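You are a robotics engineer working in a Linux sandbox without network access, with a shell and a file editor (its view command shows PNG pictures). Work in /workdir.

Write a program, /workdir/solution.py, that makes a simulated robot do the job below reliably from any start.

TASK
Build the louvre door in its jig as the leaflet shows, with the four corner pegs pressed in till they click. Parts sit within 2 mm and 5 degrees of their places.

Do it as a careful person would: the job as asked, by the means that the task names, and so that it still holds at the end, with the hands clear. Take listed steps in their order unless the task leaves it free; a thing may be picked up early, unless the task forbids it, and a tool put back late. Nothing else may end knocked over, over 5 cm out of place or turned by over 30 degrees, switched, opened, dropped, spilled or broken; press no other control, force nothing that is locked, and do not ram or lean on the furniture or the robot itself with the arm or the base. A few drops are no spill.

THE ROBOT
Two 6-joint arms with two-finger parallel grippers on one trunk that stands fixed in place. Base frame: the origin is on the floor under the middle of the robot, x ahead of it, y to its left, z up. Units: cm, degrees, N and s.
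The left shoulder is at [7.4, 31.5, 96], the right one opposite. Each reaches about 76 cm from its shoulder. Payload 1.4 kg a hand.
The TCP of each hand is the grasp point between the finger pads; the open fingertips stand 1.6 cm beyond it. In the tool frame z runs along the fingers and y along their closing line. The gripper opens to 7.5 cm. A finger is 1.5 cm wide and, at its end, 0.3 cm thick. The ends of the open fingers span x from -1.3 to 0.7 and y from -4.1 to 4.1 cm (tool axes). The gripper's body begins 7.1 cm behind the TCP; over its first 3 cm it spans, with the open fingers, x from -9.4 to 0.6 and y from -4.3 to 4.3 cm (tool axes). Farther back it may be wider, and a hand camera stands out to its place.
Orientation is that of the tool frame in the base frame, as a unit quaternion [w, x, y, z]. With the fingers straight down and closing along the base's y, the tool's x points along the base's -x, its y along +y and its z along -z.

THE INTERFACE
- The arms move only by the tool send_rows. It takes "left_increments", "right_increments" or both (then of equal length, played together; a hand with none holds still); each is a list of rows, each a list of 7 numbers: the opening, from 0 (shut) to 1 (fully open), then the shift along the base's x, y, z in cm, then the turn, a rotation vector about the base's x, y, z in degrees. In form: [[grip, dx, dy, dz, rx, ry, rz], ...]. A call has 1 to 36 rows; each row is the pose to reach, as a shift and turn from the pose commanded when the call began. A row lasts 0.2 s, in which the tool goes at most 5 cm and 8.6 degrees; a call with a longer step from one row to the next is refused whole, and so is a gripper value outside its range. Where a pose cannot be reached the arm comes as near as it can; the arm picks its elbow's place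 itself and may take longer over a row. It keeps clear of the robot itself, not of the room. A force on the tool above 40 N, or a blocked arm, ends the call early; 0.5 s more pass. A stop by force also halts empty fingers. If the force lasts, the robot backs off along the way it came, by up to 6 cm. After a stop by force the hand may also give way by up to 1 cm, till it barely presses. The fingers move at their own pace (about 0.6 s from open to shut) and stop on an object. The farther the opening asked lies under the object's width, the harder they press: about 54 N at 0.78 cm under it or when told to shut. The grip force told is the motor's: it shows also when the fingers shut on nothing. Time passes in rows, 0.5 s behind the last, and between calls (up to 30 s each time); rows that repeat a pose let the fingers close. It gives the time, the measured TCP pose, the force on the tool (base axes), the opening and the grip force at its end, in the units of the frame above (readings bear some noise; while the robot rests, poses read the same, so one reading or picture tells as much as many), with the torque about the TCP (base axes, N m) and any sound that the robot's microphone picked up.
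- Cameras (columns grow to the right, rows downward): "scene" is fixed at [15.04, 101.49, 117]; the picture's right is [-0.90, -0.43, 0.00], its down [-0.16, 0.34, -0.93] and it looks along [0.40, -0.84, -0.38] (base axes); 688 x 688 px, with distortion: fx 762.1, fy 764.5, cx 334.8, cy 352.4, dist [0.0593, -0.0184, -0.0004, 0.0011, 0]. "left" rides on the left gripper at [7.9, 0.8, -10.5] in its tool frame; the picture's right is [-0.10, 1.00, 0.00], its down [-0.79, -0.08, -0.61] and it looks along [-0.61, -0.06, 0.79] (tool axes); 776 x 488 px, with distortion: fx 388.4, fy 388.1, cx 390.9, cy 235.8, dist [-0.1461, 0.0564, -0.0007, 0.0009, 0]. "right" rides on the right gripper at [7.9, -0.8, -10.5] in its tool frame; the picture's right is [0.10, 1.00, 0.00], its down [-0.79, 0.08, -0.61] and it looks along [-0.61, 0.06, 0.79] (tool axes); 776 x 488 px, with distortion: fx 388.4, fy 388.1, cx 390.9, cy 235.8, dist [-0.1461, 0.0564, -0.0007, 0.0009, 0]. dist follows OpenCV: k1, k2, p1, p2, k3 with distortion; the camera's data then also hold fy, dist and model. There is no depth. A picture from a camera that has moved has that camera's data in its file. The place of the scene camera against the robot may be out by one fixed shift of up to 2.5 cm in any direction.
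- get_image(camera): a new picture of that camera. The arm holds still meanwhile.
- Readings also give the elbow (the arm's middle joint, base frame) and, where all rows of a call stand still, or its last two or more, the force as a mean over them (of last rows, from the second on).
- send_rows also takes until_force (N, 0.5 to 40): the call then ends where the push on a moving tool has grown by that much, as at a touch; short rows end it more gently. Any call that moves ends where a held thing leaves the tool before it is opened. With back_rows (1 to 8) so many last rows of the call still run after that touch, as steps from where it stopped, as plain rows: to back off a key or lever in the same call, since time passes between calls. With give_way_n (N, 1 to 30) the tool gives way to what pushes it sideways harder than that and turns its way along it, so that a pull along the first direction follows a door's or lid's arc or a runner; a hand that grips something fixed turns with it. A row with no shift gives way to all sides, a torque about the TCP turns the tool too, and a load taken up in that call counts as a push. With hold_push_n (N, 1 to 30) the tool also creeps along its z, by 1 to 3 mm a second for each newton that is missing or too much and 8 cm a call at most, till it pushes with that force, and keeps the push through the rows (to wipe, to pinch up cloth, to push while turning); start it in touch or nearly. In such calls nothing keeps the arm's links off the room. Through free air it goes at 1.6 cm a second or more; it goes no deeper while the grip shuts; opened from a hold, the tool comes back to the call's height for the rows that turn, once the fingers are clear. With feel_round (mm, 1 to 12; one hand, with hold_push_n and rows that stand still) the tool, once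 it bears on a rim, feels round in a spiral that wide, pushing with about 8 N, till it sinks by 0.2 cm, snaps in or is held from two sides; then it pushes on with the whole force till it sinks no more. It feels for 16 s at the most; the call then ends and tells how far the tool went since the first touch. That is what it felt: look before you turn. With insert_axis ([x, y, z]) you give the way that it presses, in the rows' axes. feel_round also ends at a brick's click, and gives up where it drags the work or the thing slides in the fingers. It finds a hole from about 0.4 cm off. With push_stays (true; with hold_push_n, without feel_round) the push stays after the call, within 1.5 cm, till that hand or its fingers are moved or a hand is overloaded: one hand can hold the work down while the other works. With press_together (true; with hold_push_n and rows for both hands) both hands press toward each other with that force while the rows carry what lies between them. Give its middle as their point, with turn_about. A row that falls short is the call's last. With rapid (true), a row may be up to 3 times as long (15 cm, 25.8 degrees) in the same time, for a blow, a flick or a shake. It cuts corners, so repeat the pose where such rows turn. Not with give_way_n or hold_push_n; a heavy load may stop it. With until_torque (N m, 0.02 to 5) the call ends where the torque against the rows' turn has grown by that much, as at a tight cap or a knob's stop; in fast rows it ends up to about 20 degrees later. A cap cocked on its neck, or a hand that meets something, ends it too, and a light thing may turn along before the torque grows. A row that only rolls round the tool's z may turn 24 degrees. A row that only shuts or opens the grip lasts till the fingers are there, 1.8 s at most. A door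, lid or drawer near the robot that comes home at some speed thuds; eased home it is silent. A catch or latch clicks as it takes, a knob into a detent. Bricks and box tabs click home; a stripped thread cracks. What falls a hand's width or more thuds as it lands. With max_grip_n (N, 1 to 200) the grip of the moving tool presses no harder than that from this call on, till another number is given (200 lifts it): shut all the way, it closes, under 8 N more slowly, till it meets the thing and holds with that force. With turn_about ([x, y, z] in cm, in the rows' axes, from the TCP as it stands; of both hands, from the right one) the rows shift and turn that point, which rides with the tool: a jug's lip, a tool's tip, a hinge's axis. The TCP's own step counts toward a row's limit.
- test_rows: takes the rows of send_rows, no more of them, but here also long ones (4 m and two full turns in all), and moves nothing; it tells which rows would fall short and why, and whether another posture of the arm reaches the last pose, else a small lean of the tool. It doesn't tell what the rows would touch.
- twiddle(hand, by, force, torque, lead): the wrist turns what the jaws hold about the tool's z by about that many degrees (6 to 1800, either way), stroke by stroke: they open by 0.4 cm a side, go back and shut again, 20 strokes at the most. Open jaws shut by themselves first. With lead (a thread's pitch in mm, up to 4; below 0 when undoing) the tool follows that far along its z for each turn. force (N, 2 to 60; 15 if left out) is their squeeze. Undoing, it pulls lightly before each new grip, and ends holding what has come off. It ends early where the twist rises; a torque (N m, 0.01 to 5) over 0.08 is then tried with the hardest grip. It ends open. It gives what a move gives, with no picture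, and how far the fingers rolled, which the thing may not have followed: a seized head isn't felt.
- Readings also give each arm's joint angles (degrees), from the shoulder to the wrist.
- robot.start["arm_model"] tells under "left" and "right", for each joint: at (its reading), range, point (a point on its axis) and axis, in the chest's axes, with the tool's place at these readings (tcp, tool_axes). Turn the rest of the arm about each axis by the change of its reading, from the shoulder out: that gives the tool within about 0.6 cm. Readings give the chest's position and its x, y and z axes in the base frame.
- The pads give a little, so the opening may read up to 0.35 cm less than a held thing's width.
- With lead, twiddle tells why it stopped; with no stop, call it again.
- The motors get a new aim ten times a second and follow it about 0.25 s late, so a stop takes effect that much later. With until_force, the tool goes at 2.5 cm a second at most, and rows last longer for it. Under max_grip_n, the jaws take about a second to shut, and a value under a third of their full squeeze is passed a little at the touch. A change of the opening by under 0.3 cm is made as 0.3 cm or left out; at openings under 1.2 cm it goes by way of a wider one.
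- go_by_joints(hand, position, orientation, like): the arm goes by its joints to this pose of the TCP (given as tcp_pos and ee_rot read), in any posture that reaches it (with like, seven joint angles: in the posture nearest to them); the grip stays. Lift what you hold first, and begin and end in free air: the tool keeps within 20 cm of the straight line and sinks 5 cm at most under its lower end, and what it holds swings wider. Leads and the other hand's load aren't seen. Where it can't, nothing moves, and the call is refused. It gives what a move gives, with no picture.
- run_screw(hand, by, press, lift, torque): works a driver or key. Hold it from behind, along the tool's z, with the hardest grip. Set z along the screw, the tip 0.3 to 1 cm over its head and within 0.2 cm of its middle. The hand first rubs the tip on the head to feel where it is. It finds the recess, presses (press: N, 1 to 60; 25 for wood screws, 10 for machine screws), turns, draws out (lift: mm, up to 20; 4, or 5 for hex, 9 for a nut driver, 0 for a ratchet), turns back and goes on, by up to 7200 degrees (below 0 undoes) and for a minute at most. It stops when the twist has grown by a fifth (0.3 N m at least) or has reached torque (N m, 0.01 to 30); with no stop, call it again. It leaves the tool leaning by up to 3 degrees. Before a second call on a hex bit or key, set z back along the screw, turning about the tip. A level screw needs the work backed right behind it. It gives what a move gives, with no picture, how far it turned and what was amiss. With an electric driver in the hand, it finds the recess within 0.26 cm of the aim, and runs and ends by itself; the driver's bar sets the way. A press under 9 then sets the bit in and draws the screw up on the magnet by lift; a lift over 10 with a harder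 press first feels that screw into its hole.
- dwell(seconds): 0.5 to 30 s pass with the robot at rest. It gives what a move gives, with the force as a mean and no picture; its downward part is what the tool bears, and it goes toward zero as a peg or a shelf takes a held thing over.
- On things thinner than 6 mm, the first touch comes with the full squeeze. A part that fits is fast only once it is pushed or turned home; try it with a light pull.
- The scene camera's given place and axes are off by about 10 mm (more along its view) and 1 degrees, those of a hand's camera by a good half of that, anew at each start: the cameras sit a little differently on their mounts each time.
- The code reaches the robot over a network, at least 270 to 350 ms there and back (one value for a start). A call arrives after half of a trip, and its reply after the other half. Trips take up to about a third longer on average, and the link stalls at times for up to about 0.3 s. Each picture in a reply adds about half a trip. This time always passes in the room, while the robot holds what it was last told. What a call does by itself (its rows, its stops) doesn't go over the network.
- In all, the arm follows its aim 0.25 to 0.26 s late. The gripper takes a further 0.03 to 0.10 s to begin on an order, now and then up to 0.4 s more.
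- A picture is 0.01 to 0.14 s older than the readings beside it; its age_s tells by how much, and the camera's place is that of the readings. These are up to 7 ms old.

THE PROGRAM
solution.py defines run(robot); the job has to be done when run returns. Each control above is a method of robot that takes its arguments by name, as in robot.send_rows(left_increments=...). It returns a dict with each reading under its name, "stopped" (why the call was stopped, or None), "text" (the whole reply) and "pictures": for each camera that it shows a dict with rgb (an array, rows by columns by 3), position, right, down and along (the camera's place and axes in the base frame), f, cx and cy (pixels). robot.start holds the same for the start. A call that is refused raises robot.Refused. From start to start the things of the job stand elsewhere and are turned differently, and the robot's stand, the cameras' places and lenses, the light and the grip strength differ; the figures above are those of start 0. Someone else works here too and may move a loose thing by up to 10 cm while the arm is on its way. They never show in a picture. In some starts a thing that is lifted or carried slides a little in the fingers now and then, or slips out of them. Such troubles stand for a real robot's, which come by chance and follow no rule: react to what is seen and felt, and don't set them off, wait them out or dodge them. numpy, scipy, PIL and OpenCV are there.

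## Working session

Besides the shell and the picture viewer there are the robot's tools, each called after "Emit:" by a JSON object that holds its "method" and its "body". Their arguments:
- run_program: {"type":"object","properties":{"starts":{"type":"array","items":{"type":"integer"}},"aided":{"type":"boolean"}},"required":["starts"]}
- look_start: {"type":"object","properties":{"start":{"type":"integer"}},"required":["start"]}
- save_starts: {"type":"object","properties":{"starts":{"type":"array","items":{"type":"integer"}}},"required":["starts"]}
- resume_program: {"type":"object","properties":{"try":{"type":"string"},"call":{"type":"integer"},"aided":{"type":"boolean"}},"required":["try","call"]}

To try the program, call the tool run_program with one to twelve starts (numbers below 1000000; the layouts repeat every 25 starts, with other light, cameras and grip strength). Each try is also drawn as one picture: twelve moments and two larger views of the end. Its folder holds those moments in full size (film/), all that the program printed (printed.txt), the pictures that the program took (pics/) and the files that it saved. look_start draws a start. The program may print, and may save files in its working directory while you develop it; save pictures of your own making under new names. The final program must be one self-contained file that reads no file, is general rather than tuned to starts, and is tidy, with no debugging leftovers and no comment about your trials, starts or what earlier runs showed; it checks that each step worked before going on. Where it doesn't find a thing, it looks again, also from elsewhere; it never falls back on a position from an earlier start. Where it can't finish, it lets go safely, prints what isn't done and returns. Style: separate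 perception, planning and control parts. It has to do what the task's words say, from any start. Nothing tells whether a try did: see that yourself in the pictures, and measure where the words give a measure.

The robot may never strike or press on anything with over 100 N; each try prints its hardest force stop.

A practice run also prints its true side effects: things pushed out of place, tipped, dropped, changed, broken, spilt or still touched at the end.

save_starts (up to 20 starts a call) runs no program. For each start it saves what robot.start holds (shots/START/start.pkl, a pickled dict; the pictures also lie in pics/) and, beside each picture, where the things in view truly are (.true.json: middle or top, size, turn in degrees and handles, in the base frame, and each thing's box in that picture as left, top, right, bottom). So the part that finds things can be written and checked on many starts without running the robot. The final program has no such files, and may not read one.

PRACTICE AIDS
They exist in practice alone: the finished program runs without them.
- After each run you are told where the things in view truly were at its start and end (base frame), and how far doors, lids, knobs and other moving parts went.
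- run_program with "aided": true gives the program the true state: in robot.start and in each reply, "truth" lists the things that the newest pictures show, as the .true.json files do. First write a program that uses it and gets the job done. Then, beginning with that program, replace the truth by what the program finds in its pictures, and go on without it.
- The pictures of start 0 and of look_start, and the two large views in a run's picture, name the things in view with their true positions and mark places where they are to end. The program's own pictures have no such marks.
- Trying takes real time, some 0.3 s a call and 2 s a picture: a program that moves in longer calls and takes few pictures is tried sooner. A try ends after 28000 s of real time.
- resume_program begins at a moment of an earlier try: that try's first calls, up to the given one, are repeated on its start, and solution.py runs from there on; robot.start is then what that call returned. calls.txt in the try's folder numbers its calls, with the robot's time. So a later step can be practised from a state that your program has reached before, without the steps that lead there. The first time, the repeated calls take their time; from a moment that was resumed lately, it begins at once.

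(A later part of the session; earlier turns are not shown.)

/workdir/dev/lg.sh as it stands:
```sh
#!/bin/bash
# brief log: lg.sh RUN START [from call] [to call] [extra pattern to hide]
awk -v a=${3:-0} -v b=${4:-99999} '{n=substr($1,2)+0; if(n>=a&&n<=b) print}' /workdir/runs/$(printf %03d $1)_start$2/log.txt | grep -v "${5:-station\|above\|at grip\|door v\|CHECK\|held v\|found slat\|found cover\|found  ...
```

```bash
cd /workdir && cat src/h_control.py src/i_scout.py
```

```text
# ======================================================================================
# Control: one arm with its gripper and camera
# ======================================================================================

FULL_OPENING, NARROW = 7.5, 1.3
FLEX = 0.08  # cm per N by which the arm bends without its motors reading it
JOINT_LAG = np.array([0.1, 0.33, 0.15, 0.2, 0.2, 0.1])


class Arm:
    """Moves are given as true poses of the tool; the calibration turns them into what the motors read."""

    def __init__(self, robot, hand, calibration):
        self.robot, self.hand, self.calibration = robot, hand, calibration
        self.note(robot.start)
        self.aim, self.lead, self.opening = self.reading, np.zeros(6), self.width
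        self.given_mount = inverse(self.reading) @ picture_pose(robot.start["pictures"][hand])
        self.mount = self.given_mount

    def note(self, reply):
        w, x, y, z = reply[f"{self.hand}_ee_rot"]
        self.reading = pose(reply[f"{self.hand}_tcp_pos"], Rotation.from_quat([x, y, z, w]).as_matrix())
        self.width, self.force, self.reply = reply[f"{self.hand}_gripper_width"], reply[f"{self.hand}_contact_force"], reply

    @property
    def tool(self):
        return self.calibration.truly(self.hand, self.reading)

    def as_read(self, tool):
        return self.calibration.as_read(self.hand, tool)

    def reaches(self, tool, room=2.0):
        return joint_room(backward(self.hand, self.as_read(tool))) > room

    def rows(self, readings):
        """Rows for as many of these poses as one call takes; each joint is led by what friction holds it back."""
        def led(reading):
            joints = backward(self.hand, reading)
            return forward(self.hand, joints + self.lead) @ inverse(forward(self.hand, joints)) @ reading

        start, rows = led(self.aim), []
        for reading in readings[:36]:
            if np.linalg.norm(rotvec(reading[:3, :3] @ start[:3, :3].T)) > 125:
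                break
            change = backward(self.hand, reading) - backward(self.hand, self.aim)
            self.aim, self.lead = reading, np.clip(self.lead + 2 * change, -JOINT_LAG, JOINT_LAG)
            at = led(reading)
            rows.append(np.r_[self.opening / FULL_OPENING, at[:3, 3] - start[:3, 3], rotvec(at[:3, :3] @ start[:3, :3].T)])
        return np.round(rows, 4).tolist()

    def play(self, readings, **options):
        """Send these poses as rows; tells whether they all ran."""
        while readings:
            aim, rows = self.aim, self.rows(readings)
            try:
                reply = self.robot.send_rows(**{f"{self.hand}_increments": rows}, **options)
            except self.robot.Refused as refusal:
                self.aim = aim
                raise Trouble(f"a move was refused: {refusal}") from refusal
            self.note(reply)
            if reply["stopped"] or any("out of reach" in key for key in reply):
                self.aim, self.lead = self.reading, np.zeros(6)
                return False
            readings = readings[len(rows):]
        return True

    def trace(self, tools, step=2.0, **options):
        """Go through these poses in straight lines."""
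        return self.play(self.bridge(map(self.as_read, tools), step), **options)

    def move(self, tool, step=2.0, **options):
        return self.trace([tool], step, **options)

    def miss(self, tool, points):
        return np.linalg.norm(apply(self.tool, points) - apply(tool, points), axis=1).max()

    def settle(self, tool, points=((0, 0, FINGER_TIP),), tolerance=0.12, tries=4):
        """In free air: correct the aim until these points of the tool are where they should be."""
        for _ in range(tries):
            if self.miss(tool, points) < tolerance:
                break
            self.aim = between(self.aim, self.reading, 0.65)
            self.move(tool)

    def push(self, tool, force):
        """Aim so far beyond this pose that the fingertips, held there, push with this force."""
        reading = self.as_read(tool)
        joints = backward(self.hand, reading)
        aim = forward(self.hand, joints + give(self.hand, joints, force)) @ inverse(forward(self.hand, joints)) @ reading
        return self.play(self.bridge([aim], 0.6))

    def touch_down(self, tool):
        """Lower the tool to this pose and on, till it bears on something; tells how much lower that lay."""
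        for depth in (0.45, 0.85, 1.25):
            self.move(shift(z=-depth) @ tool, step=0.5)
            sunk = tool[2, 3] - self.tool[2, 3]
            if sunk < depth - 0.22:
                break
        return max(0.0, sunk - 0.3)

    def haul(self, end):
        """Drag what the fingers hold to this pose, with as much force as that takes."""
        start = wanted = here = self.tool
        way, force = (end - start)[:3, 3], np.zeros(3)
        length = np.linalg.norm(way)
        for _ in range(int(length) + 16):
            here = shift(*-FLEX * force) @ self.tool
            gone = (here - start)[:3, 3] @ way / length
            force += 1.5 * (wanted - here)[:3, 3]
            LOG("   haul", round(gone, 1), force, (wanted - here)[:3, 3], self.force)  # dev
            wanted = between(start, end, np.clip((gone + 1.2) / length, 0, 1))
            if gone > length - 0.25 or np.linalg.norm(force) > 30 or not self.push(shift(*FLEX * force) @ wanted, force):
                break
        self.move(here, step=1.0)

    def press(self, tool):
        """Bear down from this pose ever harder, following what gives way; tells whether it clicked."""
        wanted, force = tool, 0.0
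        for _ in range(24):
            force = max(0.0, force + 6 * min(0.55, self.tool[2, 3] - wanted[2, 3]))
            wanted = shift(z=self.tool[2, 3] - 0.55 - tool[2, 3]) @ tool
            moved = self.push(wanted, -force * UP)
            LOG("   press", round(force, 1), apply(self.tool, (0, 0, 1.6)) - apply(tool, (0, 0, 1.6)), self.force)  # dev
            if "snap" in self.reply.get("heard", ""):
                return True
            if not moved or force > 42 or self.force[2] > 32 or np.linalg.norm((self.tool - tool)[:2] @ FINGERTIPS[:, 3]) > 1.6:
                break
        return False

    def grip(self, opening, **options):
        self.opening = opening
        self.play([self.aim], **options)

    def travel(self, tool, obstacles, load, opening):
        """Go to a pose by the shortest way that is free, carrying these points or else with this opening."""
        widest = max(self.width, opening)

        def gap(reading):
            return min(clearance(self.calibration.truly(self.hand, reading), widest, obstacles, load),
                       clearance(reading, widest, CHEST))

        end = self.as_read(tool)
        needed, tried = min(1.2, gap(self.aim) - 0.1, gap(end) - 0.1), []
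        for path in routes(self.hand, self.aim, end):
            tried.append((min(map(gap, path)), path))
            if tried[-1][0] > needed:
                break
        least, path = max(tried, key=lambda entry: entry[0])
        if least < min(needed, 0):
            raise Trouble("no free way for the arm")
        self.opening = opening if load is None else self.opening
        if not self.play(self.bridge(path + [end])):
            if load is not None or "left the tool" not in str(self.reply["stopped"]):
                self.move(shift(2, 0, 4) @ self.tool)
                raise Trouble("the arm was stopped on its way")
            self.travel(tool, obstacles, load, opening)

    def bridge(self, path, step=4.3):
        """The same path with rows put in where a step is too long."""
        rows = [self.aim]
        for reading in path:
            move = to_twist(inverse(rows[-1]) @ reading)
            count = int(max(np.linalg.norm(move[:3]) / step, np.linalg.norm(move[3:]) / min(6.8, 3 * step))) + 1
            rows += [between(rows[-1], reading, row / count) for row in range(1, count + 1)]
        return rows[1:]

    def look(self):
        picture = self.robot.get_image(camera=self.hand)["pictures"][self.hand]
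        self.reading = picture_pose(picture) @ inverse(self.given_mount)
        return View(picture, self.tool, self.mount, self.width, self.hand, self.reading)

    def find_camera(self, pictures):
        """Find where the camera truly sits from the fingers in these pictures, each given with its opening."""
        prior = carry_spread(spread(0.3, 0.3, 0.8, 0.35, 0.35, 0.35), self.given_mount)
        place, cov = np.eye(4), prior
        for picture, opening in pictures:
            fit = locate(View(picture, np.eye(4), self.given_mount), finger_shape(self.hand, opening), place, cov, searches=4)
            if fit.share > 0.6:
                place, cov = fit.pose, fit.cov
        self.mount = inverse(place) @ self.given_mount
        return cov is not prior


# ======================================================================================
# Control: both arms, and looking round with them
# ======================================================================================

class Rig:
    """The two arms over the bench; only one of them works at a time."""

    def __init__(self, robot):
        self.scene = Scene(Calibration())
        self.arms = {hand: Arm(robot, hand, self.scene.calibration) for hand in HANDS}
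        self.busy = set(HANDS)

    def carried(self, hand):
        load = self.scene.load
        return load.points if load and load.hand == hand else None

    def go(self, hand, tool, opening=NARROW):
        """Bring a hand to this pose, with the other one out of the way."""
        self.park(OTHER[hand])
        self.busy.add(hand)
        self.arms[hand].travel(tool, self.scene.obstacles(), self.carried(hand), opening)
        return self.arms[hand]

    def park(self, hand):
        if hand in self.busy:
            tool = shift(26, 48 * SIDE[hand], 96) @ pointing(20 * SIDE[hand], 10)
            self.arms[hand].travel(tool, self.scene.obstacles(), self.carried(hand), NARROW)
            self.busy.remove(hand)

    def look_at(self, hand, target, distance, yaw, pitch=0.0, roll=0.0):
        obstacles = self.scene.obstacles()
        for tool in viewpoints(target, distance, yaw, pitch, roll):
            if tool[2, 3] > 81 and joint_room(backward(hand, tool)) > 0 and self.arms[hand].reaches(tool) \
                    and clearance(tool, NARROW, obstacles, self.carried(hand)) > 2.5:
                return self.go(hand, tool).look()
        raise Trouble("no place to look from")


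# How each kind of part is laid out for the job: the kinds that look alike, their rolls, the heights of their tops.
LAID_OUT = {
    "right": [((RAIL, LEFT_STILE, RIGHT_STILE), (0,), (77.7, 76.8)), ((TRAY,), (0,), (75.9,))],
    "left": [((STRIP,), (0, 180, 40, -40), (76.9, 76, 75)), ((SLAT,), (0,), (77.7,))],
}
# Where to look for them: the place from the jig, the distance, yaw and pitch.
STATIONS = {
    "right": ((-15, -22, 34, 0), (0, -22, 34, 0), (14, -22, 34, 0, 10), (14, -45, 34, 0, 10),
              (0, -45, 34, 0), (-15, -45, 34, 0), (0, -36, 32, 80), (0, -22, 28, 80, 10)),
    "left": ((-10, 32, 34, 0), (6, 32, 34, 0), (0, 44, 32, -80), (0, 25, 30, -80)),
}


PEG_STATIONS = ((-15, -27, 26, 0), (-4, -27, 26, 0), (7, -27, 26, 0), (17, -27, 26, 0, 10), (17, -48, 26, 0, 10),
                (7, -48, 26, 0), (-4, -48, 26, 0), (-15, -48, 26, 0), (-14, -40, 26, 80), (-14, -24, 26, 80))


class Scout:
    """Finds things by looking round with the hands' cameras."""

    def __init__(self, rig):
        self.rig, self.scene = rig, rig.scene
        self.first_jig, self.lost_at = None, {}

    def calibrate(self):
        """Find the cameras on the hands, the jig, and the errors of both arms."""
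        for hand, arm in self.rig.arms.items():
            wide = (arm.robot.start["pictures"][hand], arm.width)
            self.rig.park(hand)
            arm.find_camera([wide, (arm.look().picture, arm.width)])
        self.find_jig()
        self.scene.keep_off_leaflet()
        for hand in ("right", "left"):
            side = SIDE[hand]
            for x, y, distance, yaw, pitch, roll in ((-4, 0, 30, -25, 10, 0), (-5, 4, 27, -90, 10, -20), (4, 4, 25, -85, 20, 30),
                                                     (-3, 0, 26, 10, 30, 0), (-8, 6, 24, 40, -5, 0)):
                target = self.scene.jig[:3, 3] + (x, y * side, 0)
                view = self.rig.look_at(hand, target, distance, yaw * side, pitch, roll * side)
                jig = self.scene.sight_jig(view)
                if jig is None:
                    self.find_jig(hand)
                else:
                    self.scene.weigh_corners(view, jig)
        if self.scene.red_at_foot < 0:
            self.scene.calibration.state[-1] += 180
        self.first_jig = self.scene.jig

    def find_jig(self, hand=None):
        """Look for the jig from high up: with this hand where it last was, then all over the bench's middle."""
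        places = [(hand, *self.scene.jig[:2, 3] - (3, 0))] if hand else []
        for by, x, y in places + [("right", 44, 2), ("left", 40, 10), ("right", 32, -10), ("left", 52, 20), ("right", 52, -15)]:
            view = self.rig.look_at(by, (x, y, JIG_FLOOR), 36, -25 * SIDE[by], 5)
            if self.scene.find_jig(view, [self.scene.jig] if hand else []) is not None:
                return
        raise Trouble("the jig was not found")

    def sight_jig(self, view, least_share=0.5):
        """The jig's pose as this picture shows it; if it isn't there, it is looked for and the step has to begin anew."""
        jig = self.scene.sight_jig(view, least_share)
        if jig is None:
            self.find_jig(view.hand)
            raise Trouble("the jig had to be found anew")
        return jig

    def pictures(self, hand, stations):
        views = []
        for x, y, *how in stations:
            with contextlib.suppress(Trouble):
                views.append(self.rig.look_at(hand, (max(x, 26 if abs(how[1]) < 45 else 20), y, 76), *how))
        return views

    def survey(self, hand):
        """Note the parts that lie on this hand's side of the jig."""
        x0, y0 = self.first_jig[:2, 3]
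        views = self.pictures(hand, [(x0 + x, y0 + y, *how) for x, y, *how in STATIONS[hand]])
        for kinds, rolls, heights in LAID_OUT[hand]:
            self.scene.discover(views, kinds, rolls, heights)

    def survey_pegs(self):
        """Pegs are small and have the bench's colour: look from low down, and closely at whatever may be one."""
        x0, y0 = self.first_jig[:2, 3]
        views = self.pictures("right", [(x0 + x, y0 + y, *how) for x, y, *how in PEG_STATIONS])
        checked, missing = [], self.scene.missing(PEG)
        for guess in self.scene.best_of(self.scene.candidates(views, (PEG,), (0,), (75.4,))):
            if guess.looks and guess.merit > -8 and len(checked) < missing + 3 and not any(map(guess.overlaps, checked)):
                part = Part(PEG, guess.pose, spread(0.3, 0.3, 0.4, 0.01, 9, 6))
                close = self.pictures("right", [(*guess.pose[:2, 3], 19, yaw, -5) for yaw in (-15, 60)])
                self.scene.follow(part, close, self.scene.obstacles())
                LOG("   peg?", guess.pose[:3, 3], round(guess.share, 2), guess.looks, round(guess.merit), "->", part.pose[:3, 3], round(part.share, 2), part.looks, [v.number for v in close])  # dev
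                checked.append(part)
        for part in self.scene.best_of(checked):
            if part.share > PEG.least_share:
                self.scene.add(part)

    def survey_anew(self, kind):
        """Forget where the loose parts of this kind were seen, and look for them again."""
        self.scene.parts = [part for part in self.scene.parts if part.kind is not kind]
        if kind is PEG:
            self.survey_pegs()
        else:
            self.survey("left" if kind in (SLAT, STRIP) else "right")
        if kind in self.lost_at and not self.scene.known(kind):
            self.search(kind, self.lost_at[kind])

    def search(self, kind, near):
        """Look for a part of this kind round the place where it last was; it may lie in any way, on anything."""
        x, y = self.lost_at[kind] = near[:2]
        hand = HANDS[int(y < 0)]
        for stations in (((0, 0, 30, 0), (0, 0, 28, -70 * SIDE[hand], 10), (0, 0, 24, -30 * SIDE[hand], 15)),
                         ((-9, 9, 30, 0), (9, 9, 30, 0), (9, -9, 30, 0), (-9, -9, 30, 0), (0, 0, 36, 20 * SIDE[hand]))):
            views = self.pictures(hand, [(x + dx, y + dy, *how) for dx, dy, *how in stations])
            if self.scene.discover_stray(views, kind):
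                return
```

```bash
cd /workdir && cat src/j_handler.py; cat dev/hooks.py dev/x8.py
```

```text
# ======================================================================================
# Control: taking, laying down, inserting and pressing parts, and shifting the jig
# ======================================================================================

class Lost(Trouble):
    """A part is not where it should be."""

    def __init__(self, kind, near):
        super().__init__(f"a {kind.name} was lost")
        self.kind, self.near = kind, near


class Handler:
    def __init__(self, rig, scout):
        self.rig, self.scout, self.scene = rig, scout, rig.scene

    def pick(self, plan):
        """Take the part and lift it; from then on plan.held is its pose in the tool frame."""
        scene, part, kind = self.scene, plan.part, plan.part.kind
        away = part.way_out
        arm = self.rig.go(plan.hand, shift(*away * HOVER) @ part.pose @ inverse(plan.held), plan.opening)
        place = scene.sight_close(arm.look(), part, scene.obstacles(part))
        scene.parts.remove(part)
        if place is None and not part.sought:
            raise Lost(kind, part.pose[:3, 3])
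        if place is None and kind is not PEG:
            raise Trouble(f"what looked like a {kind.name} is none")
        part.pose = part.pose if place is None else place
        tool = part.pose @ inverse(plan.held)
        above = shift(*away * (kind.grip_depth + 0.5)) @ tool
        arm.move(above)
        arm.settle(above, tolerance=0.18)
        on_ground = abs(part.pose[2, 0]) < 0.7 if kind is PEG else away is UP and tilt(part.pose) > 20
        if on_ground:
            part.pose = shift(z=-arm.touch_down(tool)) @ part.pose
        else:
            arm.move(tool, step=0.8)
            arm.settle(tool, tolerance=0.2, tries=2)
        LOG("    at grip", to_twist(inverse(tool) @ arm.tool))  # dev
        if on_ground and kind is STRIP or plan.roll and kind is SLAT:
            arm.grip(0, max_grip_n=4)
            LOG(f"    light width {arm.width:.2f}", to_twist(inverse(tool) @ arm.tool))  # dev
        plan.held = centred(kind, inverse(arm.tool) @ part.pose)
        if plan.roll and kind is SLAT:
            arm.move(shift(*away * 1.6) @ tool, step=0.4)
        arm.grip(0, max_grip_n=200)
        if abs(arm.width - plan.width + 0.12) > 0.3:
            LOG(f"    width {arm.width:.2f}")  # dev
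            scene.failed_grips.append(tool)
            arm.grip(max(plan.opening, arm.width + 0.6))
            arm.move(shift(*away * HOVER) @ tool)
            raise Lost(kind, part.pose[:3, 3])
        scene.load = plan
        scene.vacated.setdefault(kind, part.pose)
        arm.move(shift(*away * HOVER) @ tool, step=1.2)
        if kind is not PEG and scene.over_jig(part.pose):
            part.pose = spare_place(scene, plan)
        self.check_load()

    def check_load(self):
        load = self.scene.load
        arm = self.rig.arms[load.hand]
        if arm.width < load.width - 0.4:
            self.scene.load = None
            raise Lost(load.part.kind, (arm.tool @ load.held)[:3, 3])

    def carry(self, tool):
        """Bring the held part to this pose of the tool, and see how it sits in the fingers; gives a picture from there."""
        scene, load = self.scene, self.scene.load
        arm = self.rig.go(load.hand, shift(z=1.0) @ tool @ shift(1.0, 0.6, 0))
        before = arm.look()
        arm.move(tool)
        view = arm.look()
        self.check_load()
        load.has_slid |= scene.sight_load(view.in_common(before))
        return view

    def hand_over(self, seat):
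        """Let the other hand take the held part, in a way that suits this seat."""
        scene, load = self.scene, self.scene.load
        plan = plan_hand_over(scene, load, seat)
        if plan is None:
            self.put_back()
            raise Trouble(f"the {seat.name} cannot be handed over")
        LOG("== hand over", round(plan.cost, 1), plan.part.pose[:3, 3], (plan.part.pose @ inverse(load.held))[:3, 2], (plan.part.pose @ inverse(plan.held))[:3, 2], "held", plan.held[:3, 3], plan.held[:3, 0])  # dev
        self.carry(plan.part.pose @ inverse(load.held))
        giver, taker = self.rig.arms[load.hand], self.rig.arms[plan.hand]
        part = Part(seat.kind, giver.tool @ load.held, spread(0.7, 0.7, 0.7, 3, 3, 3))
        others, tool = gripper_blocks(load.width).moved(giver.tool), part.pose @ inverse(plan.held)
        self.rig.busy.add(plan.hand)
        taker.travel(tool @ shift(z=-DRAW_BACK), scene.obstacles() + others + part.blocks, None, plan.opening)
        for back in (HOVER + 2, HOVER - 1):
            taker.move(tool @ shift(z=-back))
            place = scene.sight_close(taker.look(), part, others.moved(part.pose @ inverse(giver.tool @ load.held)))
            if place is None:
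                taker.move(tool @ shift(z=-DRAW_BACK))
                raise Trouble(f"the {seat.name} is not seen in the other hand")
            part.pose, part.cov, tool = place, spread(0.1, 0.1, 0.1, 1, 1, 1), place @ inverse(plan.held)
        taker.settle(tool @ shift(z=-2.2), tolerance=0.18)
        taker.move(tool, step=0.8)
        taker.settle(tool, tolerance=0.2, tries=2)
        plan.held = centred(seat.kind, inverse(taker.tool) @ part.pose)
        LOG("    at grip", to_twist(inverse(tool) @ taker.tool))  # dev
        taker.grip(0, max_grip_n=200)
        taken = abs(taker.width - plan.width + 0.12) < 0.3
        leaver = giver if taken else taker
        leaver.grip(leaver.width + 1.6)
        leaver.move(leaver.tool @ shift(z=-DRAW_BACK))
        if not taken:
            raise Trouble(f"the other hand did not get hold of the {seat.name}")
        plan.part.pose, scene.load = spare_place(scene, plan), plan
        self.check_load()

    def sight_target(self, tool, sure):
        """Look at the held part and at the door from this pose; gives the picture and the jig's pose as it shows it."""
        view = self.carry(tool)
        return view, self.scout.sight_jig(view, 0.5 if sure else 0.7)

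    def release(self, away):
        """Ease off, open and draw back this way."""
        load, self.scene.load = self.scene.load, None
        arm = self.rig.arms[load.hand]
        tool = arm.tool
        arm.move(tool)
        arm.grip(load.width + (0.5 if load.part.kind is SLAT else 1.2))
        arm.move(shift(*away * HOVER) @ tool, step=1.0)
        return arm.look()

    def lay_down(self, place):
        """Put the held part down with this pose, and see how it has come to lie."""
        load, kind = self.scene.load, self.scene.load.part.kind
        arm = self.rig.go(load.hand, shift(z=HOVER / 2) @ place @ inverse(load.held))
        arm.settle(shift(z=HOVER / 2) @ place @ inverse(load.held))
        arm.move(shift(z=-0.35) @ place @ inverse(load.held), step=0.7)
        self.check_load()
        view = self.release(UP)
        part = Part(kind, place, carry_spread(spread(0.4, 0.8, 0.04, 0.5, 0.5, 1 + 10 / kind.size[0]), pose(matrix=place[:3, :3].T @ level(place)[:3, :3])))
        fit = self.scene.follow(part, [view], self.scene.obstacles())
        LOG(f"    laid v{view.number}", fit and (fit.count, round(fit.share, 2), to_twist(inverse(place) @ fit.pose)))  # dev
        if fit is None:
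            raise Lost(kind, place[:3, 3])
        self.scene.add(part)

    def relay(self, sure):
        """Lay the held part on the jig's panel."""
        load = self.scene.load
        _, jig = self.sight_target(shift(z=HOVER) @ self.scene.jig @ load.target @ inverse(load.held), sure)
        self.lay_down(jig @ load.target)

    def put_back(self):
        """Put the held part down where it was taken."""
        load = self.scene.load
        self.carry(shift(z=HOVER) @ load.part.pose @ inverse(load.held))
        self.lay_down(load.part.pose)

    def insert(self, sure):
        """Lead the held part into its seat and let go of it there."""
        scene, load = self.scene, self.scene.load
        seat, kind = load.seat, load.part.kind

        def home():
            return seat.turned_like(seat.pose, load.target)

        def stations(jig):
            return jig @ seat.stations(home() @ inverse(load.held))

        def off():  # dev
            t, p = jig @ home(), arm.tool @ load.held  # dev
            s = (jig @ seat.pose)[:3, :3]  # dev
            return np.r_[s.T @ (p[:3, 3] - t[:3, 3]), s.T @ rotvec(p[:3, :3] @ t[:3, :3].T)]  # dev

        arm = self.rig.arms[load.hand]
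        for _ in range(1 if kind is SLAT else 2):  # a slat that hangs up swivels in the fingers, and has to be taken anew
            view, jig = self.sight_target(shift(z=1.0) @ stations(scene.jig)[0], sure)
            scene.sight_guides(view, jig, seat)
            above, *onward = path = stations(jig)
            if load.has_slid and not all(map(arm.reaches, path)):
                break
            arm.move(above, step=0.8)
            arm.settle(above, apply(load.held, kind.corners), tolerance=0.15)
            LOG("   above  ", off())  # dev
            for tool in onward:
                if not (arm.push(tool, -3 * UP) if kind is PEG else arm.move(tool, step=0.4)):
                    break
                LOG("   station", off())  # dev
            self.check_load()
            shown, away = scene.sight_strained(arm.look()), jig[:3, :3] @ seat.way_out
            LOG("   DEPTH", seat.name, round(seat.height_of(inverse(jig) @ arm.tool @ load.held), 2), shown is not None and round(seat.height_of(inverse(shown) @ arm.tool @ load.held), 2))  # dev
            if seat.height_of(inverse(jig if shown is None else shown) @ arm.tool @ load.held) < (0.62 if kind is STRIP else 0.45):
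                seat.note(seat.pose)
                return self.release(away)
            arm.move(shift(*away * ((above - arm.tool)[:3, 3] @ away + 1)) @ arm.tool, step=0.8)
        self.put_back()
        raise Trouble(f"the {seat.name} does not go in")

    def press(self, point):
        """Press on a point of the door with the shut fingertips; gives a picture from there and whether it clicked."""
        scene = self.scene
        hand, tool = next(press_poses(scene, point), (None, None))
        if hand is None:
            raise Trouble("the place to press on is out of reach")
        arm = self.rig.go(hand, shift(z=3) @ scene.jig @ tool, opening=0)
        tool = self.scout.sight_jig(arm.look()) @ tool
        arm.move(shift(z=0.7) @ tool)
        arm.settle(shift(z=0.7) @ tool)
        clicked = arm.press(tool)
        arm.move(arm.tool, step=1.0)
        arm.move(shift(z=3) @ tool, step=1.0)
        return arm.look(), clicked

    def shift_jig(self, goal, tolerance=1.0):
        """Slide the jig on its mat, stroke by stroke."""
        scene = self.scene
        for _ in range(7):
            LOG("   jig", scene.jig[:2, 3], round(heading(scene.jig), 1), "miss", round(jig_miss(scene.jig, goal), 1))  # dev
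            if jig_miss(scene.jig, goal) < tolerance:
                return
            hand, tool, opening, end = plan_haul(scene, goal, [hand for hand in HANDS if self.rig.carried(hand) is None])
            arm = self.rig.go(hand, shift(z=HOVER) @ scene.jig @ tool, opening)
            jig = scene.sight_jig(arm.look())
            if jig is not None:
                arm.move(shift(z=2) @ jig @ tool)
                arm.settle(shift(z=2) @ jig @ tool)
                arm.move(jig @ tool, step=0.8)
                arm.settle(jig @ tool, tolerance=0.2, tries=2)
                arm.grip(0, max_grip_n=200)
                held = inverse(arm.tool) @ jig
                arm.haul(end @ inverse(jig @ tool) @ arm.tool)
                scene.calibration.forget_jig(arm.tool @ held)
                arm.grip(opening)
                arm.move(shift(z=HOVER) @ arm.tool, step=1.0)
            self.scout.find_jig(hand)


# ---- development hooks
import pickle, time
np.set_printoptions(precision=2, suppress=True, linewidth=200)
class Counter:
    def __init__(s, robot): s._r=robot; s.n=0; s.t=0
    def __getattr__(s, k):
        f=getattr(s._r,k)
        if k in('start','Refused'): return f
        def g(**kw):
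            s.n+=1; r=f(**kw); s.t=r.get('time',s.t)
            if r.get('stopped'): LOG('   STOP',s.n,r['stopped'][:150])
            for key in r:
                if 'heard' in key or 'reach' in key: LOG('   NOTE',s.n,key,r[key])
            return r
        return g
VIEWS=[0]; LOADS=[None]
_look=Arm.look
def look(self):
    v=_look(self); v.number=VIEWS[0]; VIEWS[0]+=1
    d={k:x for k,x in v.picture.items() if k!='rgb'}
    d['png']=cv2.imencode('.png',v.rgb)[1]
    pickle.dump(dict(pic=d,tool=v.tool,mount=v.mount,opening=self.width,hand=v.hand,reading=v.reading,call=self.robot.n,load=LOADS[0] and LOADS[0].load and LOADS[0].load.held,cal=(self.calibration.state.copy(),self.calibration.cov.copy())),open(f'v{v.number:03d}.pkl','wb'))
    return v
Arm.look=look
LOGF=open('log.txt','w'); ROBOT=[None]
def LOG(*a): print(f'[{ROBOT[0].n}]',*a,file=LOGF,flush=True)
_ci=Counter.__init__
def ci(s,robot): _ci(s,robot); ROBOT[0]=s
Counter.__init__=ci
KINDS={k.name:k for k in (LEFT_STILE,RIGHT_STILE,RAIL,PEG,SLAT,STRIP,TRAY)}
class _P(pickle.Pickler):
    def persistent_id(s,o):
        if isinstance(o,Kind): return ('kind',o.name)
        if isinstance(o,Counter): return ('robot',)
        if isinstance(o,type) and o.__name__ in globals() and globals()[o.__name__] is o and o.__module__==Job.__module__: return ('cls',o.__name__)
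        if isinstance(o,dict) and 'pictures' in o and 'text' in o: return ('reply',)
        if isinstance(o,list) and any(o is v for v in LEAD_IN.values()): return ('lead',[k for k,v in LEAD_IN.items() if v is o][0])
    def reducer_override(s,o):
        if type(o).__module__==Job.__module__ and not isinstance(o,type) and hasattr(o,'__dict__') and not callable(o): return (object.__new__,(type(o),),o.__dict__)
        return NotImplemented
def checkpoint(job):
    LOADS[0]=job.scene
    _P(open(f'ck{ROBOT[0].n}.pkl','wb')).dump(job); LOG('CHECKPOINT')
def restore(robot,path):
    class U(pickle.Unpickler):
        def persistent_load(s,i): return {'kind':lambda:KINDS[i[1]],'robot':lambda:robot,'cls':lambda:globals()[i[1]],'reply':lambda:None,'lead':lambda:LEAD_IN[i[1]]}[i[0]]()
    job=U(open(path,'rb')).load(); robot.n=int(path.split('ck')[-1][:-4]); return job
def refresh(job):
    sc=job.scene; old={s.name:s for s in sc.seats}; sc.steps=leaflet_steps()
    for new in sc.seats:
        o=old[new.name]; new.taken,new.done,new.presses=o.taken,o.done,getattr(o,'presses',0)
    sc.failed_grips=[]
    if not hasattr(job.scout,'lost_at'): job.scout.lost_at={}
    if not hasattr(sc,'vacated'): sc.vacated={LEFT_STILE:shift(job.scout.first_jig[0,3],job.scout.first_jig[1,3]-19.5,76.3)}
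    for p in sc.parts: p.sought=False
def run(robot):
    robot=Counter(robot); job=Job(robot)
    try: job.build()
    except Trouble as t: LOG('FAILED',t); print('FAILED',t)
    checkpoint(job); job.finish()
```

```bash
cd /workdir && cat src/d_perception.py
```

```text
# ======================================================================================
# Perception: pictures and the fitting of shapes to their edges
# ======================================================================================

ANGLE_BINS = 12
BENCH_AREA = (6, -78), (82, 82)


def picture_pose(picture):
    left, _, right = np.linalg.svd(np.array([picture["right"], picture["down"], picture["along"]]).T)
    return pose(picture["position"], left @ right)


def sample(image, pixels):
    """Bilinear values of an image at pixels given as rows x columns x 2."""
    pixels = pixels.astype(np.float32)
    return cv2.remap(image, pixels[..., 0], pixels[..., 1], cv2.INTER_LINEAR, borderMode=cv2.BORDER_REPLICATE)


def edge_distances(slope_x, slope_y, strength):
    """For each edge direction, every pixel's distance from the nearest such edge, in quarters of a pixel."""
    channel = (slope_x ** 2 + slope_y ** 2).argmax(2)[..., None]
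    dx, dy = (np.take_along_axis(slope, channel, 2)[..., 0] for slope in (slope_x, slope_y))
    edges = cv2.Canny((dx * 16).astype(np.int16), (dy * 16).astype(np.int16), 8 * strength, 16 * strength,
                      L2gradient=True) > 0
    angle = np.arctan2(dy, dx) % np.pi * (ANGLE_BINS / np.pi)
    half = ANGLE_BINS / 2
    gaps = ((~edges | (np.abs((angle - k + half) % ANGLE_BINS - half) > 1)).astype(np.uint8) for k in range(ANGLE_BINS))
    return np.stack([cv2.convertScaleAbs(cv2.distanceTransform(gap, cv2.DIST_L2, 3), alpha=4) for gap in gaps])


def without_cast(image):
    """The picture with colours such that the gripper's body, at its lower edge, has its usual warm black."""
    body = np.median(image[400:440, 230:540].reshape(-1, 3), 0) + 1
    gains = np.clip(np.array([1.16, 1, 0.86]) * body[1] / body, 0.75, 1.3).astype(np.float32)
    return (255 - 255 * (1 - image.clip(0, 255) / 255) ** gains).astype(np.uint8)


def angle_bin(along):
    return np.round(np.arctan2(along[..., 0], -along[..., 1]) % np.pi * (ANGLE_BINS / np.pi)).astype(int) % ANGLE_BINS


class View:
    """One picture of a hand camera, with the camera's pose and the part that the gripper leaves free."""

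    def __init__(self, picture, tool, mount, opening=None, hand=None, reading=None):
        self.picture, self.rgb = picture, picture["rgb"]
        self.height, self.width = self.rgb.shape[:2]
        self.focal = np.array([picture["f"], picture["fy"]])
        self.centre = np.array([picture["cx"], picture["cy"]])
        self.dist = np.array(picture["dist"], float)
        self.tool, self.mount, self.hand, self.reading = tool, mount, hand, reading
        smooth = cv2.GaussianBlur(self.rgb.astype(np.float32), (0, 0), 0.7)
        self.slope_x = cv2.Sobel(smooth, -1, 1, 0, ksize=3) / 8
        self.slope_y = cv2.Sobel(smooth, -1, 0, 1, ksize=3) / 8
        self.balanced = without_cast(smooth)
        self.free = self.clear_of_gripper(opening)
        self.doubt = self._distances = None

    @property
    def camera(self):
        return self.tool @ self.mount

    def in_common(self, other):
        """This picture with only the edges that the other one shows, too: those of what rides with the camera."""
        view = copy.copy(self)
        weaker = (other.slope_x ** 2 + other.slope_y ** 2 - self.slope_x ** 2 - self.slope_y ** 2).sum(2, keepdims=True) < 0
        view.slope_x, view.slope_y = np.where(weaker, other.slope_x, self.slope_x), np.where(weaker, other.slope_y, self.slope_y)
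        view._distances = None
        return view

    def edge_distance(self, bins, rows, columns):
        if self._distances is None:
            grain = np.median(np.abs(self.slope_x).max(2))
            self._distances = edge_distances(self.slope_x, self.slope_y, np.clip(4.5 * grain, 3.0, 6.0))
        return self._distances[bins, rows, columns] / 4

    def clear_of_gripper(self, opening):
        covered = np.zeros((self.height, self.width), np.uint8)
        for piece in gripper_pieces(opening) if opening is not None else ():
            pixels = self.project(apply(inverse(self.mount), piece))
            cv2.fillConvexPoly(covered, cv2.convexHull(pixels.round().astype(np.int32)), 1)
        covered[[0, -1]] = covered[:, [0, -1]] = 1
        return cv2.dilate(covered, np.ones((7, 7))) == 0

    def project(self, points):
        """Pixels of points given in the camera's frame."""
        depth = np.maximum(points[..., 2], 0.5)
        x, y = points[..., 0] / depth, points[..., 1] / depth
        k1, k2, p1, p2, k3 = self.dist
        r = np.minimum(x * x + y * y, 2.5)
        gain = 1 + r * (k1 + r * (k2 + r * k3))
        return np.stack([x * gain + 2 * p1 * x * y + p2 * (r + 2 * x * x),
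                         y * gain + p1 * (r + 2 * y * y) + 2 * p2 * x * y], -1) * self.focal + self.centre

    def pixels(self, points):
        """Pixels of points given in the base frame."""
        return self.project(apply(inverse(self.camera), points))

    def indices(self, pixels):
        return (pixels[..., 1].round().clip(0, self.height - 1).astype(int),
                pixels[..., 0].round().clip(0, self.width - 1).astype(int))

    def shows(self, points):
        return self.free[self.indices(self.pixels(points))] & (apply(inverse(self.camera), points)[..., 2] > 3)

    def colours(self, points):
        return self.balanced[self.indices(self.pixels(points))].astype(float)


class Sighting:
    """A shape's pose as fitted in one picture."""

    def __init__(self, place, information, cov, seen, hits):
        self.pose, self.information, self.cov = place, information, cov
        self.seen, self.hits = seen, hits
        self.count = int(hits.sum())
        self.share = self.count / max(len(seen), 1)

    @property
    def merit(self):
        return self.count - 0.6 * (len(self.seen) - self.count)


def visible_edges(view, shape, place, others):
    """The shape's edge samples that nothing hides, with their pixels and their directions in the picture."""
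    to_camera = inverse(view.camera) @ place
    eye = inverse(to_camera)[:3, 3]
    points, tangents = shape.edges(eye)
    inside = apply(to_camera, points)
    pixels = view.project(inside)
    along = view.project(apply(to_camera, points + 0.02 * tangents)) - pixels
    length = np.linalg.norm(along, axis=1)
    seen = np.flatnonzero((inside[:, 2] > 3) & (length * inside[:, 2] > 0.005 * view.focal[0]))
    blocks = shape.blocks if others is None else shape.blocks + others.moved(inverse(place))
    seen = seen[~blocks.hide(points[seen], eye)]
    return seen, points[seen], pixels[seen], along[seen] / length[seen, None]


def search_pose(view, shape, place, cov, others=None, rounds=10, tries=300):
    """Annealed random search for the pose at which the shape's edges lie on edges of the picture."""
    _, points, pixels, along = visible_edges(view, shape, place, others)
    keep = np.flatnonzero((np.abs(pixels - view.centre) < view.centre + 40).all(1))
    keep = RANDOM.permutation(keep)[:220]
    if len(keep) < 8:
        return place
    points, bins = points[keep], angle_bin(along[keep])
    to_camera, stiffness = inverse(view.camera) @ place, np.linalg.inv(cov)
    mean, scatter, blur = np.zeros(6), cov, None
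    for step in range(rounds):
        twists = RANDOM.multivariate_normal(mean, scatter, tries * (4 if step == 0 else 1))
        twists[0] = mean
        turns = Rotation.from_rotvec(np.radians(twists[:, 3:])).as_matrix()
        pixels = view.project(apply(to_camera, points @ turns.transpose(0, 2, 1) + twists[:, None, :3]))
        blur = np.clip(np.median(pixels.std(0)) / 3, 1.5, 8) if blur is None else max(1.2, 0.8 * blur)
        rows, columns = view.indices(pixels)
        match = 1 / (1 + (view.edge_distance(bins, rows, columns) / blur) ** 2) - 0.45
        score = (match * view.free[rows, columns]).sum(1) - 0.5 * ((twists @ stiffness) * twists).sum(1)
        best = twists[np.argsort(-score)[:tries // 10]]
        mean, scatter = best[:8].mean(0), 1.1 * np.cov(best.T) + 1e-4 * cov
    return place @ from_twist(best[0])


def edge_peaks(view, pixels, along, reach):
    """Offsets and strengths of the picture's edges across each sample."""
    normals = np.c_[-along[:, 1], along[:, 0]]
    steps = np.arange(-reach - 1, reach + 2.0)
    lines = pixels[:, None] + steps[None, :, None] * normals[:, None]
    dx, dy = (sum(sample(slope, lines + aside * along[:, None]) for aside in (-1.5, 0, 1.5)) / 3
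              for slope in (view.slope_x, view.slope_y))
    across = np.linalg.norm(dx * normals[:, :1, None] + dy * normals[:, 1:, None], axis=2)
    askew = np.linalg.norm(dx * along[:, :1, None] + dy * along[:, 1:, None], axis=2)[:, 1:-1]
    before, here, after = across[:, :-2], across[:, 1:-1], across[:, 2:]
    peak = (here > before) & (here >= after) & (here > 3) & (askew < 0.45 * here)
    offsets = steps[1:-1] + np.where(peak, 0.5 * (before - after) / np.minimum(before - 2 * here + after, -1e-6), 0)
    return normals, offsets, np.where(peak, here, 0)


def refine_pose(view, shape, place, guess, cov, others=None, reaches=(4, 3)):
    """Robust least squares on the edges near the shape's outline, held to the guess by its covariance."""
    stiffness, to_view = np.linalg.inv(cov), inverse(view.camera)
    nudges = [from_twist(step) for step in np.eye(6) * 0.01]
    for reach in reaches:
        seen, points, pixels, along = visible_edges(view, shape, place, others)
        free = view.free[view.indices(pixels)]
        seen, points, pixels, along = seen[free], points[free], pixels[free], along[free]
        if len(seen) < 6:
            return Sighting(place, np.zeros((6, 6)), cov, seen, np.zeros(len(seen), bool))
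        normals, offsets, strengths = edge_peaks(view, pixels, along, reach)
        rows = np.arange(len(seen))

        def across(at):
            return ((view.project(apply(to_view @ at, points)) - pixels) * normals).sum(1)

        slopes = np.stack([across(place @ nudge) for nudge in nudges], 1) / 0.01
        for width in np.maximum(reach * np.array([0.6, 0.45, 0.35, 0.28, 0.25]), 0.7):
            now = across(place)
            appeal = np.sqrt(strengths) * np.exp(-0.5 * ((offsets - now[:, None]) / (1.5 * width)) ** 2)
            chosen = appeal.argmax(1)
            found, miss = appeal[rows, chosen] > 1e-3, offsets[rows, chosen] - now
            weights = found / (1 + (miss / width) ** 2) ** 2
            information = slopes.T @ (slopes * weights[:, None])
            pull = slopes.T @ (weights * miss) - stiffness @ to_twist(inverse(guess) @ place)
            place = place @ from_twist(np.linalg.solve(information + stiffness, pull))
    return Sighting(place, information, np.linalg.inv(information + stiffness), seen, found & (np.abs(miss) < 1.3))


def locate(view, shape, guess, cov, others=None, searches=2, enough=None):
    """The best fit of a shape near a guess; cov is the guess's covariance in the shape's own frame.

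    With `enough`, the search is repeated for a while till the picture shows that share of the edges.
    """
    def worth(fit):
        away = to_twist(inverse(guess) @ fit.pose)
        return fit.merit - 0.5 * away @ np.linalg.solve(cov, away)

    best = refine_pose(view, shape, guess, guess, cov, others)
    for count in range(searches if enough is None else 8 * searches):
        if count >= searches and best.share > enough:
            break
        start = search_pose(view, shape, guess, cov, others)
        reaches = (4, 3) if count < searches else (12, 8, 5, 3)
        best = max(best, refine_pose(view, shape, start, guess, cov, others, reaches), key=worth)
    return best


def locate_either(view, shape, guess, narrow, wide, others=None, handicap=5):
    """Fit with the narrow covariance, unless the wide one gives a clearly better fit; tells whether it did."""
    near, far = (locate(view, shape, guess, cov, others, enough=0.55) for cov in (narrow, wide))
    LOG(f"      either {near.count} {near.share:.2f} {far.count} {far.share:.2f} gain {far.merit - near.merit:.0f}", to_twist(inverse(guess) @ far.pose))  # dev
    return (far, True) if far.merit > near.merit + handicap + 0.1 * far.count else (near, False)


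def propose(views, half_sizes, has_colour, height):
    """Flat poses, best first, at which a rectangle at this height matches the pictures' edges and colour."""
    length, width = half_sizes
    cell = 0.5 if width > 5 else 0.25 if length > 5 else 0.15
    middles = np.array([view.camera[:2, 3] + 22 * view.camera[:2, 2] for view in views])
    low, high = np.maximum(middles.min(0) - 36, BENCH_AREA[0]), np.minimum(middles.max(0) + 36, BENCH_AREA[1])
    ground = np.stack([*np.meshgrid(*map(np.arange, low, high, (cell, cell)), [height], indexing="ij")], -1)[:, :, 0]
    layers, weights = np.zeros((ANGLE_BINS + 1, *ground.shape[:2]), np.float32), 0.0
    for view in views:
        pixels, away = view.pixels(ground), np.linalg.norm(ground - view.camera[:3, 3], axis=2)
        weight = view.shows(ground) * ((view.camera[2, 3] - height) / away) ** 2
        rows, columns = view.indices(pixels)
        per_x, per_y = np.gradient(pixels, axis=(0, 1))
        for k, angle in enumerate(np.arange(ANGLE_BINS) * np.pi / ANGLE_BINS):
            gap = view.edge_distance(angle_bin(per_x * np.cos(angle) + per_y * np.sin(angle)), rows, columns)
            layers[k] += weight * (1 / (1 + (gap * away / view.focal[0] / (1.4 * cell)) ** 2) - 0.4)
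        layers[-1] += weight * np.where(has_colour(view.balanced[rows, columns].astype(np.float32)), 0.2, -1.0)
        weights = weights + weight
    margin = int(np.hypot(length, width) / cell) + 2
    layers = np.pad((layers / np.maximum(weights, 0.3)).astype(np.float32), ((0, 0), (margin,) * 2, (margin,) * 2))
    outline, inside = rectangle(length, width, 3 * cell)
    best, best_yaw = np.zeros(ground.shape[:2], np.float32), np.zeros(ground.shape[:2])
    for yaw in np.arange(0, 180, 100 * cell / length):
        along = outline.tangents @ rot(z=yaw).T
        bins = np.round(np.arctan2(along[:, 1], along[:, 0]) * ANGLE_BINS / np.pi).astype(int) % ANGLE_BINS
        places = np.round(np.vstack([outline.points, inside]) @ rot(z=yaw).T / cell).astype(int) + margin
        score = np.zeros_like(best)
        for k, (x, y, _) in zip(np.r_[bins, [-1] * len(inside)], places):
            score += layers[k, x:x + len(best), y:y + best.shape[1]]
        best_yaw[score > best] = yaw
        np.maximum(best, score, out=best)
    best /= 0.6 * len(outline.points) + 0.2 * len(inside)
    while best.max() > 0.15:
        peak = np.unravel_index(best.argmax(), best.shape)
        found = pose(ground[peak], rot(z=best_yaw[peak]))
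        best[(np.abs(apply(inverse(found), ground)[..., :2]) < (length, max(width, 0.8))).all(2)] = 0
        yield found


def rectangle(length, width, spacing):
    """The outline of a rectangle with these half sizes, and some points within it."""
    outline = Shape()
    for e in BOTH:
        outline.line((-length, e * width, 0), (length, e * width, 0), max(7, int(1.3 * length / spacing)))
        outline.line((e * length, -width, 0), (e * length, width, 0), max(3, int(1.3 * width / spacing)))
    along = np.linspace(-0.85, 0.85, max(6, int(length / spacing)))
    return outline, np.c_[along * length, np.resize([0.45, -0.45], len(along)) * width, 0 * along]
```

```bash
cd /workdir && dev/lg.sh 41 132 100 420 "station\|above\|at grip\|door v\|held v\|press\|haul\|in seat\|strained\|DEPTH\|review" | tail -90; ls runs/041_start132/*.pkl | grep ck
```

```text
[100] either 59 0.84 58 0.83 gain -2 [ 0.2 0.02 0.11 -0.35 -0.16 0.2 ]
[115] RESULT left stile v33 (76, 0.84, ([-0.05, 0. , 0.05, -0.24, 0.15, 0.03]), (0.09))
[115] CHECKPOINT
[115] == right stile right cost 1.4 to seat [ 47.24 -10.79 76.19] roll 0 held [-2.45 0. 2.11] [-0.97 -0. 0.26]
[118] either 78 0.90 78 0.90 gain 0 [-0.14 0.22 -0.02 -0.01 0.05 -0.01]
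[118] part v34 78 0.9 [-0.14 0.22 -0.02 0.05 0.06 -0.01]
[126] either 57 0.88 57 0.88 gain 0 [-0.05 0.01 0.05 -0.03 -0.17 0.21]
[141] RESULT right stile v38 (70, 0.81, ([ 0.02, -0.01, 0.02, -0.17, -0.18, -0.01]), (0.07))
[143] CHECKPOINT
[143] == far rail right cost 3.7 to rest [ 47.73 -23.77 76.17] roll 0 held [-4.38 -0. 2.62] [-0.97 0. 0.26]
[145] either 65 0.96 65 0.96 gain 0 [-0.26 0.14 -0.04 0.13 0.41 -0.1 ]
[145] part v40 65 0.96 [-0.25 0.14 -0.04 0.19 0.41 -0.1 ]
[155] either 47 0.94 47 0.94 gain 0 [-0.04 0.03 -0.03 0.03 0. 0.3 ]
[163] laid v43 (70, 0.96, ([ 0.21, -0.22, -0.01, 0. , -0.11, -0.52]))
[163] found rail [41.82 11.36 78.34] yaw 1 tilt 0 share 0.95
[163] == far rail left cost 0.6 to seat [41.82 11.36 78.34] roll 0 held [-4.4 -0. 0.65] [-0.98 0. -0.17]
[166] either 58 1.00 58 1.00 gain 0 [-0.19 -0.08 0.02 -0.02 0.11 0.11]
[166] part v44 58 1.0 [-0.19 -0.08 0.02 -0.04 0.11 0.11]
[176] either 25 0.89 29 1.00 gain 6 [ 0.04 -0. -0.28 -0. 3.82 -0.07]
[193] RESULT far rail v48 (57, 0.97, ([ 0.02, 0.01, -0.04, 0.05, -0.01, 0.04]), (-0.04))
[193] CHECKPOINT
[193] == near rail right cost 1.4 to seat [ 58.64 -16.51 76.18] roll 0 held [-4.38 0. 2.62] [-0.97 0. 0.26]
[196] either 72 0.97 72 0.97 gain 0 [-0.17 0.32 -0.12 0.1 0.24 0.11]
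[196] part v49 72 0.97 [-0.17 0.32 -0.12 0.22 0.26 0.11]
[205] either 45 0.90 45 0.90 gain 0 [-0.03 0.05 -0.08 -0.02 0.1 0.7 ]
[222] RESULT near rail v53 (72, 1.0, ([-0.02, 0.02, -0.04, -0.08, -0.11, -0.13]), (-0.01))
[224] CHECKPOINT
[248] peg? [ 61.56 -25.89 75.42] 0.75 4 101 -> [ 61.22 -26.25 75.87] 0.78 2 [65, 66]
[252] peg? [ 34.14 -30.54 75.16] 0.8 3 76 -> [ 34. -30.49 75.29] 0.7 2 [67, 68]
[256] peg? [ 46.86 -35.51 75.06] 0.7 3 61 -> [ 47.09 -35.88 75.28] 0.93 2 [69, 70]
[260] peg? [ 30.73 -24.5 75.04] 0.58 3 28 -> [ 30.61 -24.49 75.1 ] 0.64 2 [71, 72]
[264] peg? [ 27.2 -48.89 75.05] 0.63 1 6 -> [ 27.18 -48.84 74.77] 0.47 1 [73, 74]
[268] peg? [26.32 11.67 75.04] 0.49 1 4 -> [26.21 11.74 74.74] 0.49 2 [75, 76]
[272] peg? [ 30.57 -22.46 74.89] 0.46 2 2 -> [ 30.4 -22.59 74.84] 0.47 2 [77, 78]
[272] found peg [ 47.09 -35.88 75.28] yaw 89 tilt 2 share 0.93
[272] found peg [ 61.22 -26.25 75.87] yaw 110 tilt 2 share 0.78
[272] found peg [ 34. -30.49 75.29] yaw 109 tilt 15 share 0.70
[272] found peg [ 30.61 -24.49 75.1 ] yaw 176 tilt 4 share 0.64
[272] == far left peg right cost 9.6 to rest [ 47.09 -35.88 75.28] roll 0 held [-0.07 0. 1.33] [ 0.97 -0. -0.26]
[275] either 49 0.89 49 0.89 gain 0 [ 0.2 -0.16 -0.47 0.05 -1.3 -0.02]
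[275] part v79 49 0.89 [ 0.26 -0.15 -0.38 0.09 -1.8 0.08]
[285] either 18 0.75 20 0.74 gain 1 [-0.1 0.01 -0.19 0. -0.64 0.01]
[295] laid v82 (41, 0.75, ([-0.61, 0.08, 0.13, -0. , 0.16, -0.12]))
[295] found peg [37.62 11.81 77.34] yaw -148 tilt 0 share 0.69
[295] == far left peg left cost 3.8 to seat [37.62 11.81 77.34] roll 0 held [-0.34 -0. 1.89] [ 0.71 -0. -0.71]
[298] either 52 0.87 52 0.87 gain 0 [0.32 0.25 0.37 0.03 0.3 0.07]
[298] part v83 52 0.87 [0.15 0.27 0.26 0.11 0.37 0.1 ]
[308] either 15 0.94 15 0.94 gain 0 [-0.1 0.01 0.07 0.03 -0.75 0.07]
[321] RESULT far left peg v87 (20, 0.65, ([ 0.39, -0.01, -0.04, -0.03, -0.09, 0.32]), (-0.31))
[335] NOTE 335 heard snap
[338] RESULT far left peg v89 (27, 0.77, ([ 1.6 , 0.04, -0.07, -0.03, -0.33, -0.01]), (-0.28))
[338] CHECKPOINT
[363] peg? [ 61.58 -25.87 75.38] 0.73 4 96 -> [ 61.27 -26.04 75.73] 0.7 2 [100, 101]
[367] peg? [ 34.12 -30.49 75.16] 0.8 3 78 -> [ 34.01 -30.45 75.16] 0.84 2 [102, 103]
[371] peg? [ 30.72 -24.51 74.99] 0.53 2 18 -> [ 30.58 -24.51 75.09] 0.64 2 [104, 105]
[375] peg? [ 26.78 -45.96 74.99] 0.7 1 8 -> [ 26.81 -45.96 75.04] 0.43 1 [106, 107]
[379] peg? [ 26.55 -43.2 74.93] 0.68 1 8 -> [ 26.68 -43.08 74.92] 0.41 1 [108, 109]
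[383] peg? [26.16 12.46 74.93] 0.52 1 7 -> [26.16 12.46 74.93] 0.21 0 [110, 111]
[383] found peg [ 34.01 -30.45 75.2 ] yaw 109 tilt 11 share 0.84
[383] found peg [ 61.27 -26.04 75.73] yaw 113 tilt 1 share 0.70
[383] found peg [ 30.58 -24.51 75.09] yaw 175 tilt 7 share 0.64
[383] TROUBLE there is no peg in reach
[407] peg? [ 61.53 -25.87 75.44] 0.77 4 109 -> [ 61.13 -26.33 75.92] 0.75 2 [122, 123]
[411] peg? [ 34.14 -30.53 75.17] 0.8 3 81 -> [ 33.96 -30.6 75.6 ] 0.85 2 [124, 125]
[415] peg? [ 26.3 -35.26 74.92] 0.52 1 3 -> [ 26.43 -35.26 74.73] 0.37 1 [126, 127]
[419] peg? [26.26 11.87 74.92] 0.48 1 3 -> [26.18 11.81 74.48] 0.42 1 [128, 129]
runs/041_start132/ck115.pkl
runs/041_start132/ck143.pkl
runs/041_start132/ck193.pkl
runs/041_start132/ck224.pkl
runs/041_start132/ck338.pkl
runs/041_start132/ck53.pkl
runs/041_start132/ck603.pkl
```

```bash
cd /workdir/dev && cat t34.py | head -60; cat t46.py | head -40; ls ../runs/041_start132 | grep -v "^v[0-9]" | head -30
```

```text
from tools import *
import lib
exec(open('/workdir/dev/hooks.py').read().split("VIEWS=[0]")[0],lib.__dict__)
src=open('/workdir/dev/hooks.py').read(); exec('KINDS='+src.split('KINDS=')[1],lib.__dict__)
class R: pass
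def job_of(run,s,ck=None):
    d=f'/workdir/runs/{run:03d}_start{s}'
    if ck is None: ck=max(int(p.split('ck')[-1][:-4]) for p in glob.glob(d+'/ck*.pkl'))
    return lib.restore(R(),f'{d}/ck{ck}.pkl')
def show(p): return p and f"{p.hand} {p.cost:.1f} {not p.seat and p.target[:2,3]} roll {p.roll} {p.held[:3,3]} {p.held[:3,0]}"
if __name__=='__main__':
  for s in (45,46,38):
    j=job_of(22,s); sc=j.scene
    for seat in sc.seats[:4]:
        if seat.taken is not None: seat.note(seat.taken)
    print(s,'jig',sc.jig[:3,3],heading(sc.jig))
    for seat in sc.steps[2]: seat.taken=None
    for p in sc.known(PEG):
        print('  peg',p.pose[:3,3],p.pose[:3,0],round(p.share,2))
        for seat in sc.steps[2]:
            print('     ',seat.name,show(plan_to_seat(sc,p,seat)),'|',show(plan_to_rest(sc,p,seat)))
from t34 import *
# run:start:view:x:y:z  -> picture with the expected place marked
ims=[]
for a in sys.argv[1:]:
    r,s,k,*p=a.split(':'); v=load_view((int(r),int(s)),int(k)); i=v.rgb.copy(); cv2.putText(i,':'.join((r,s,k)),(5,480),0,.7,(255,0,255),2)
    if p: cv2.circle(i,tuple(v.pixels(np.array(p,float)).round().astype(int)),3,(0,255,255),-1)
    ims.append(i[:, 90:690])
save('/tmp/a.png',ims,3)
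calls.txt
ck115.pkl
ck143.pkl
ck193.pkl
ck224.pkl
ck338.pkl
ck53.pkl
ck603.pkl
film
film.png
log.txt
pics
printed.txt
solution.py
```

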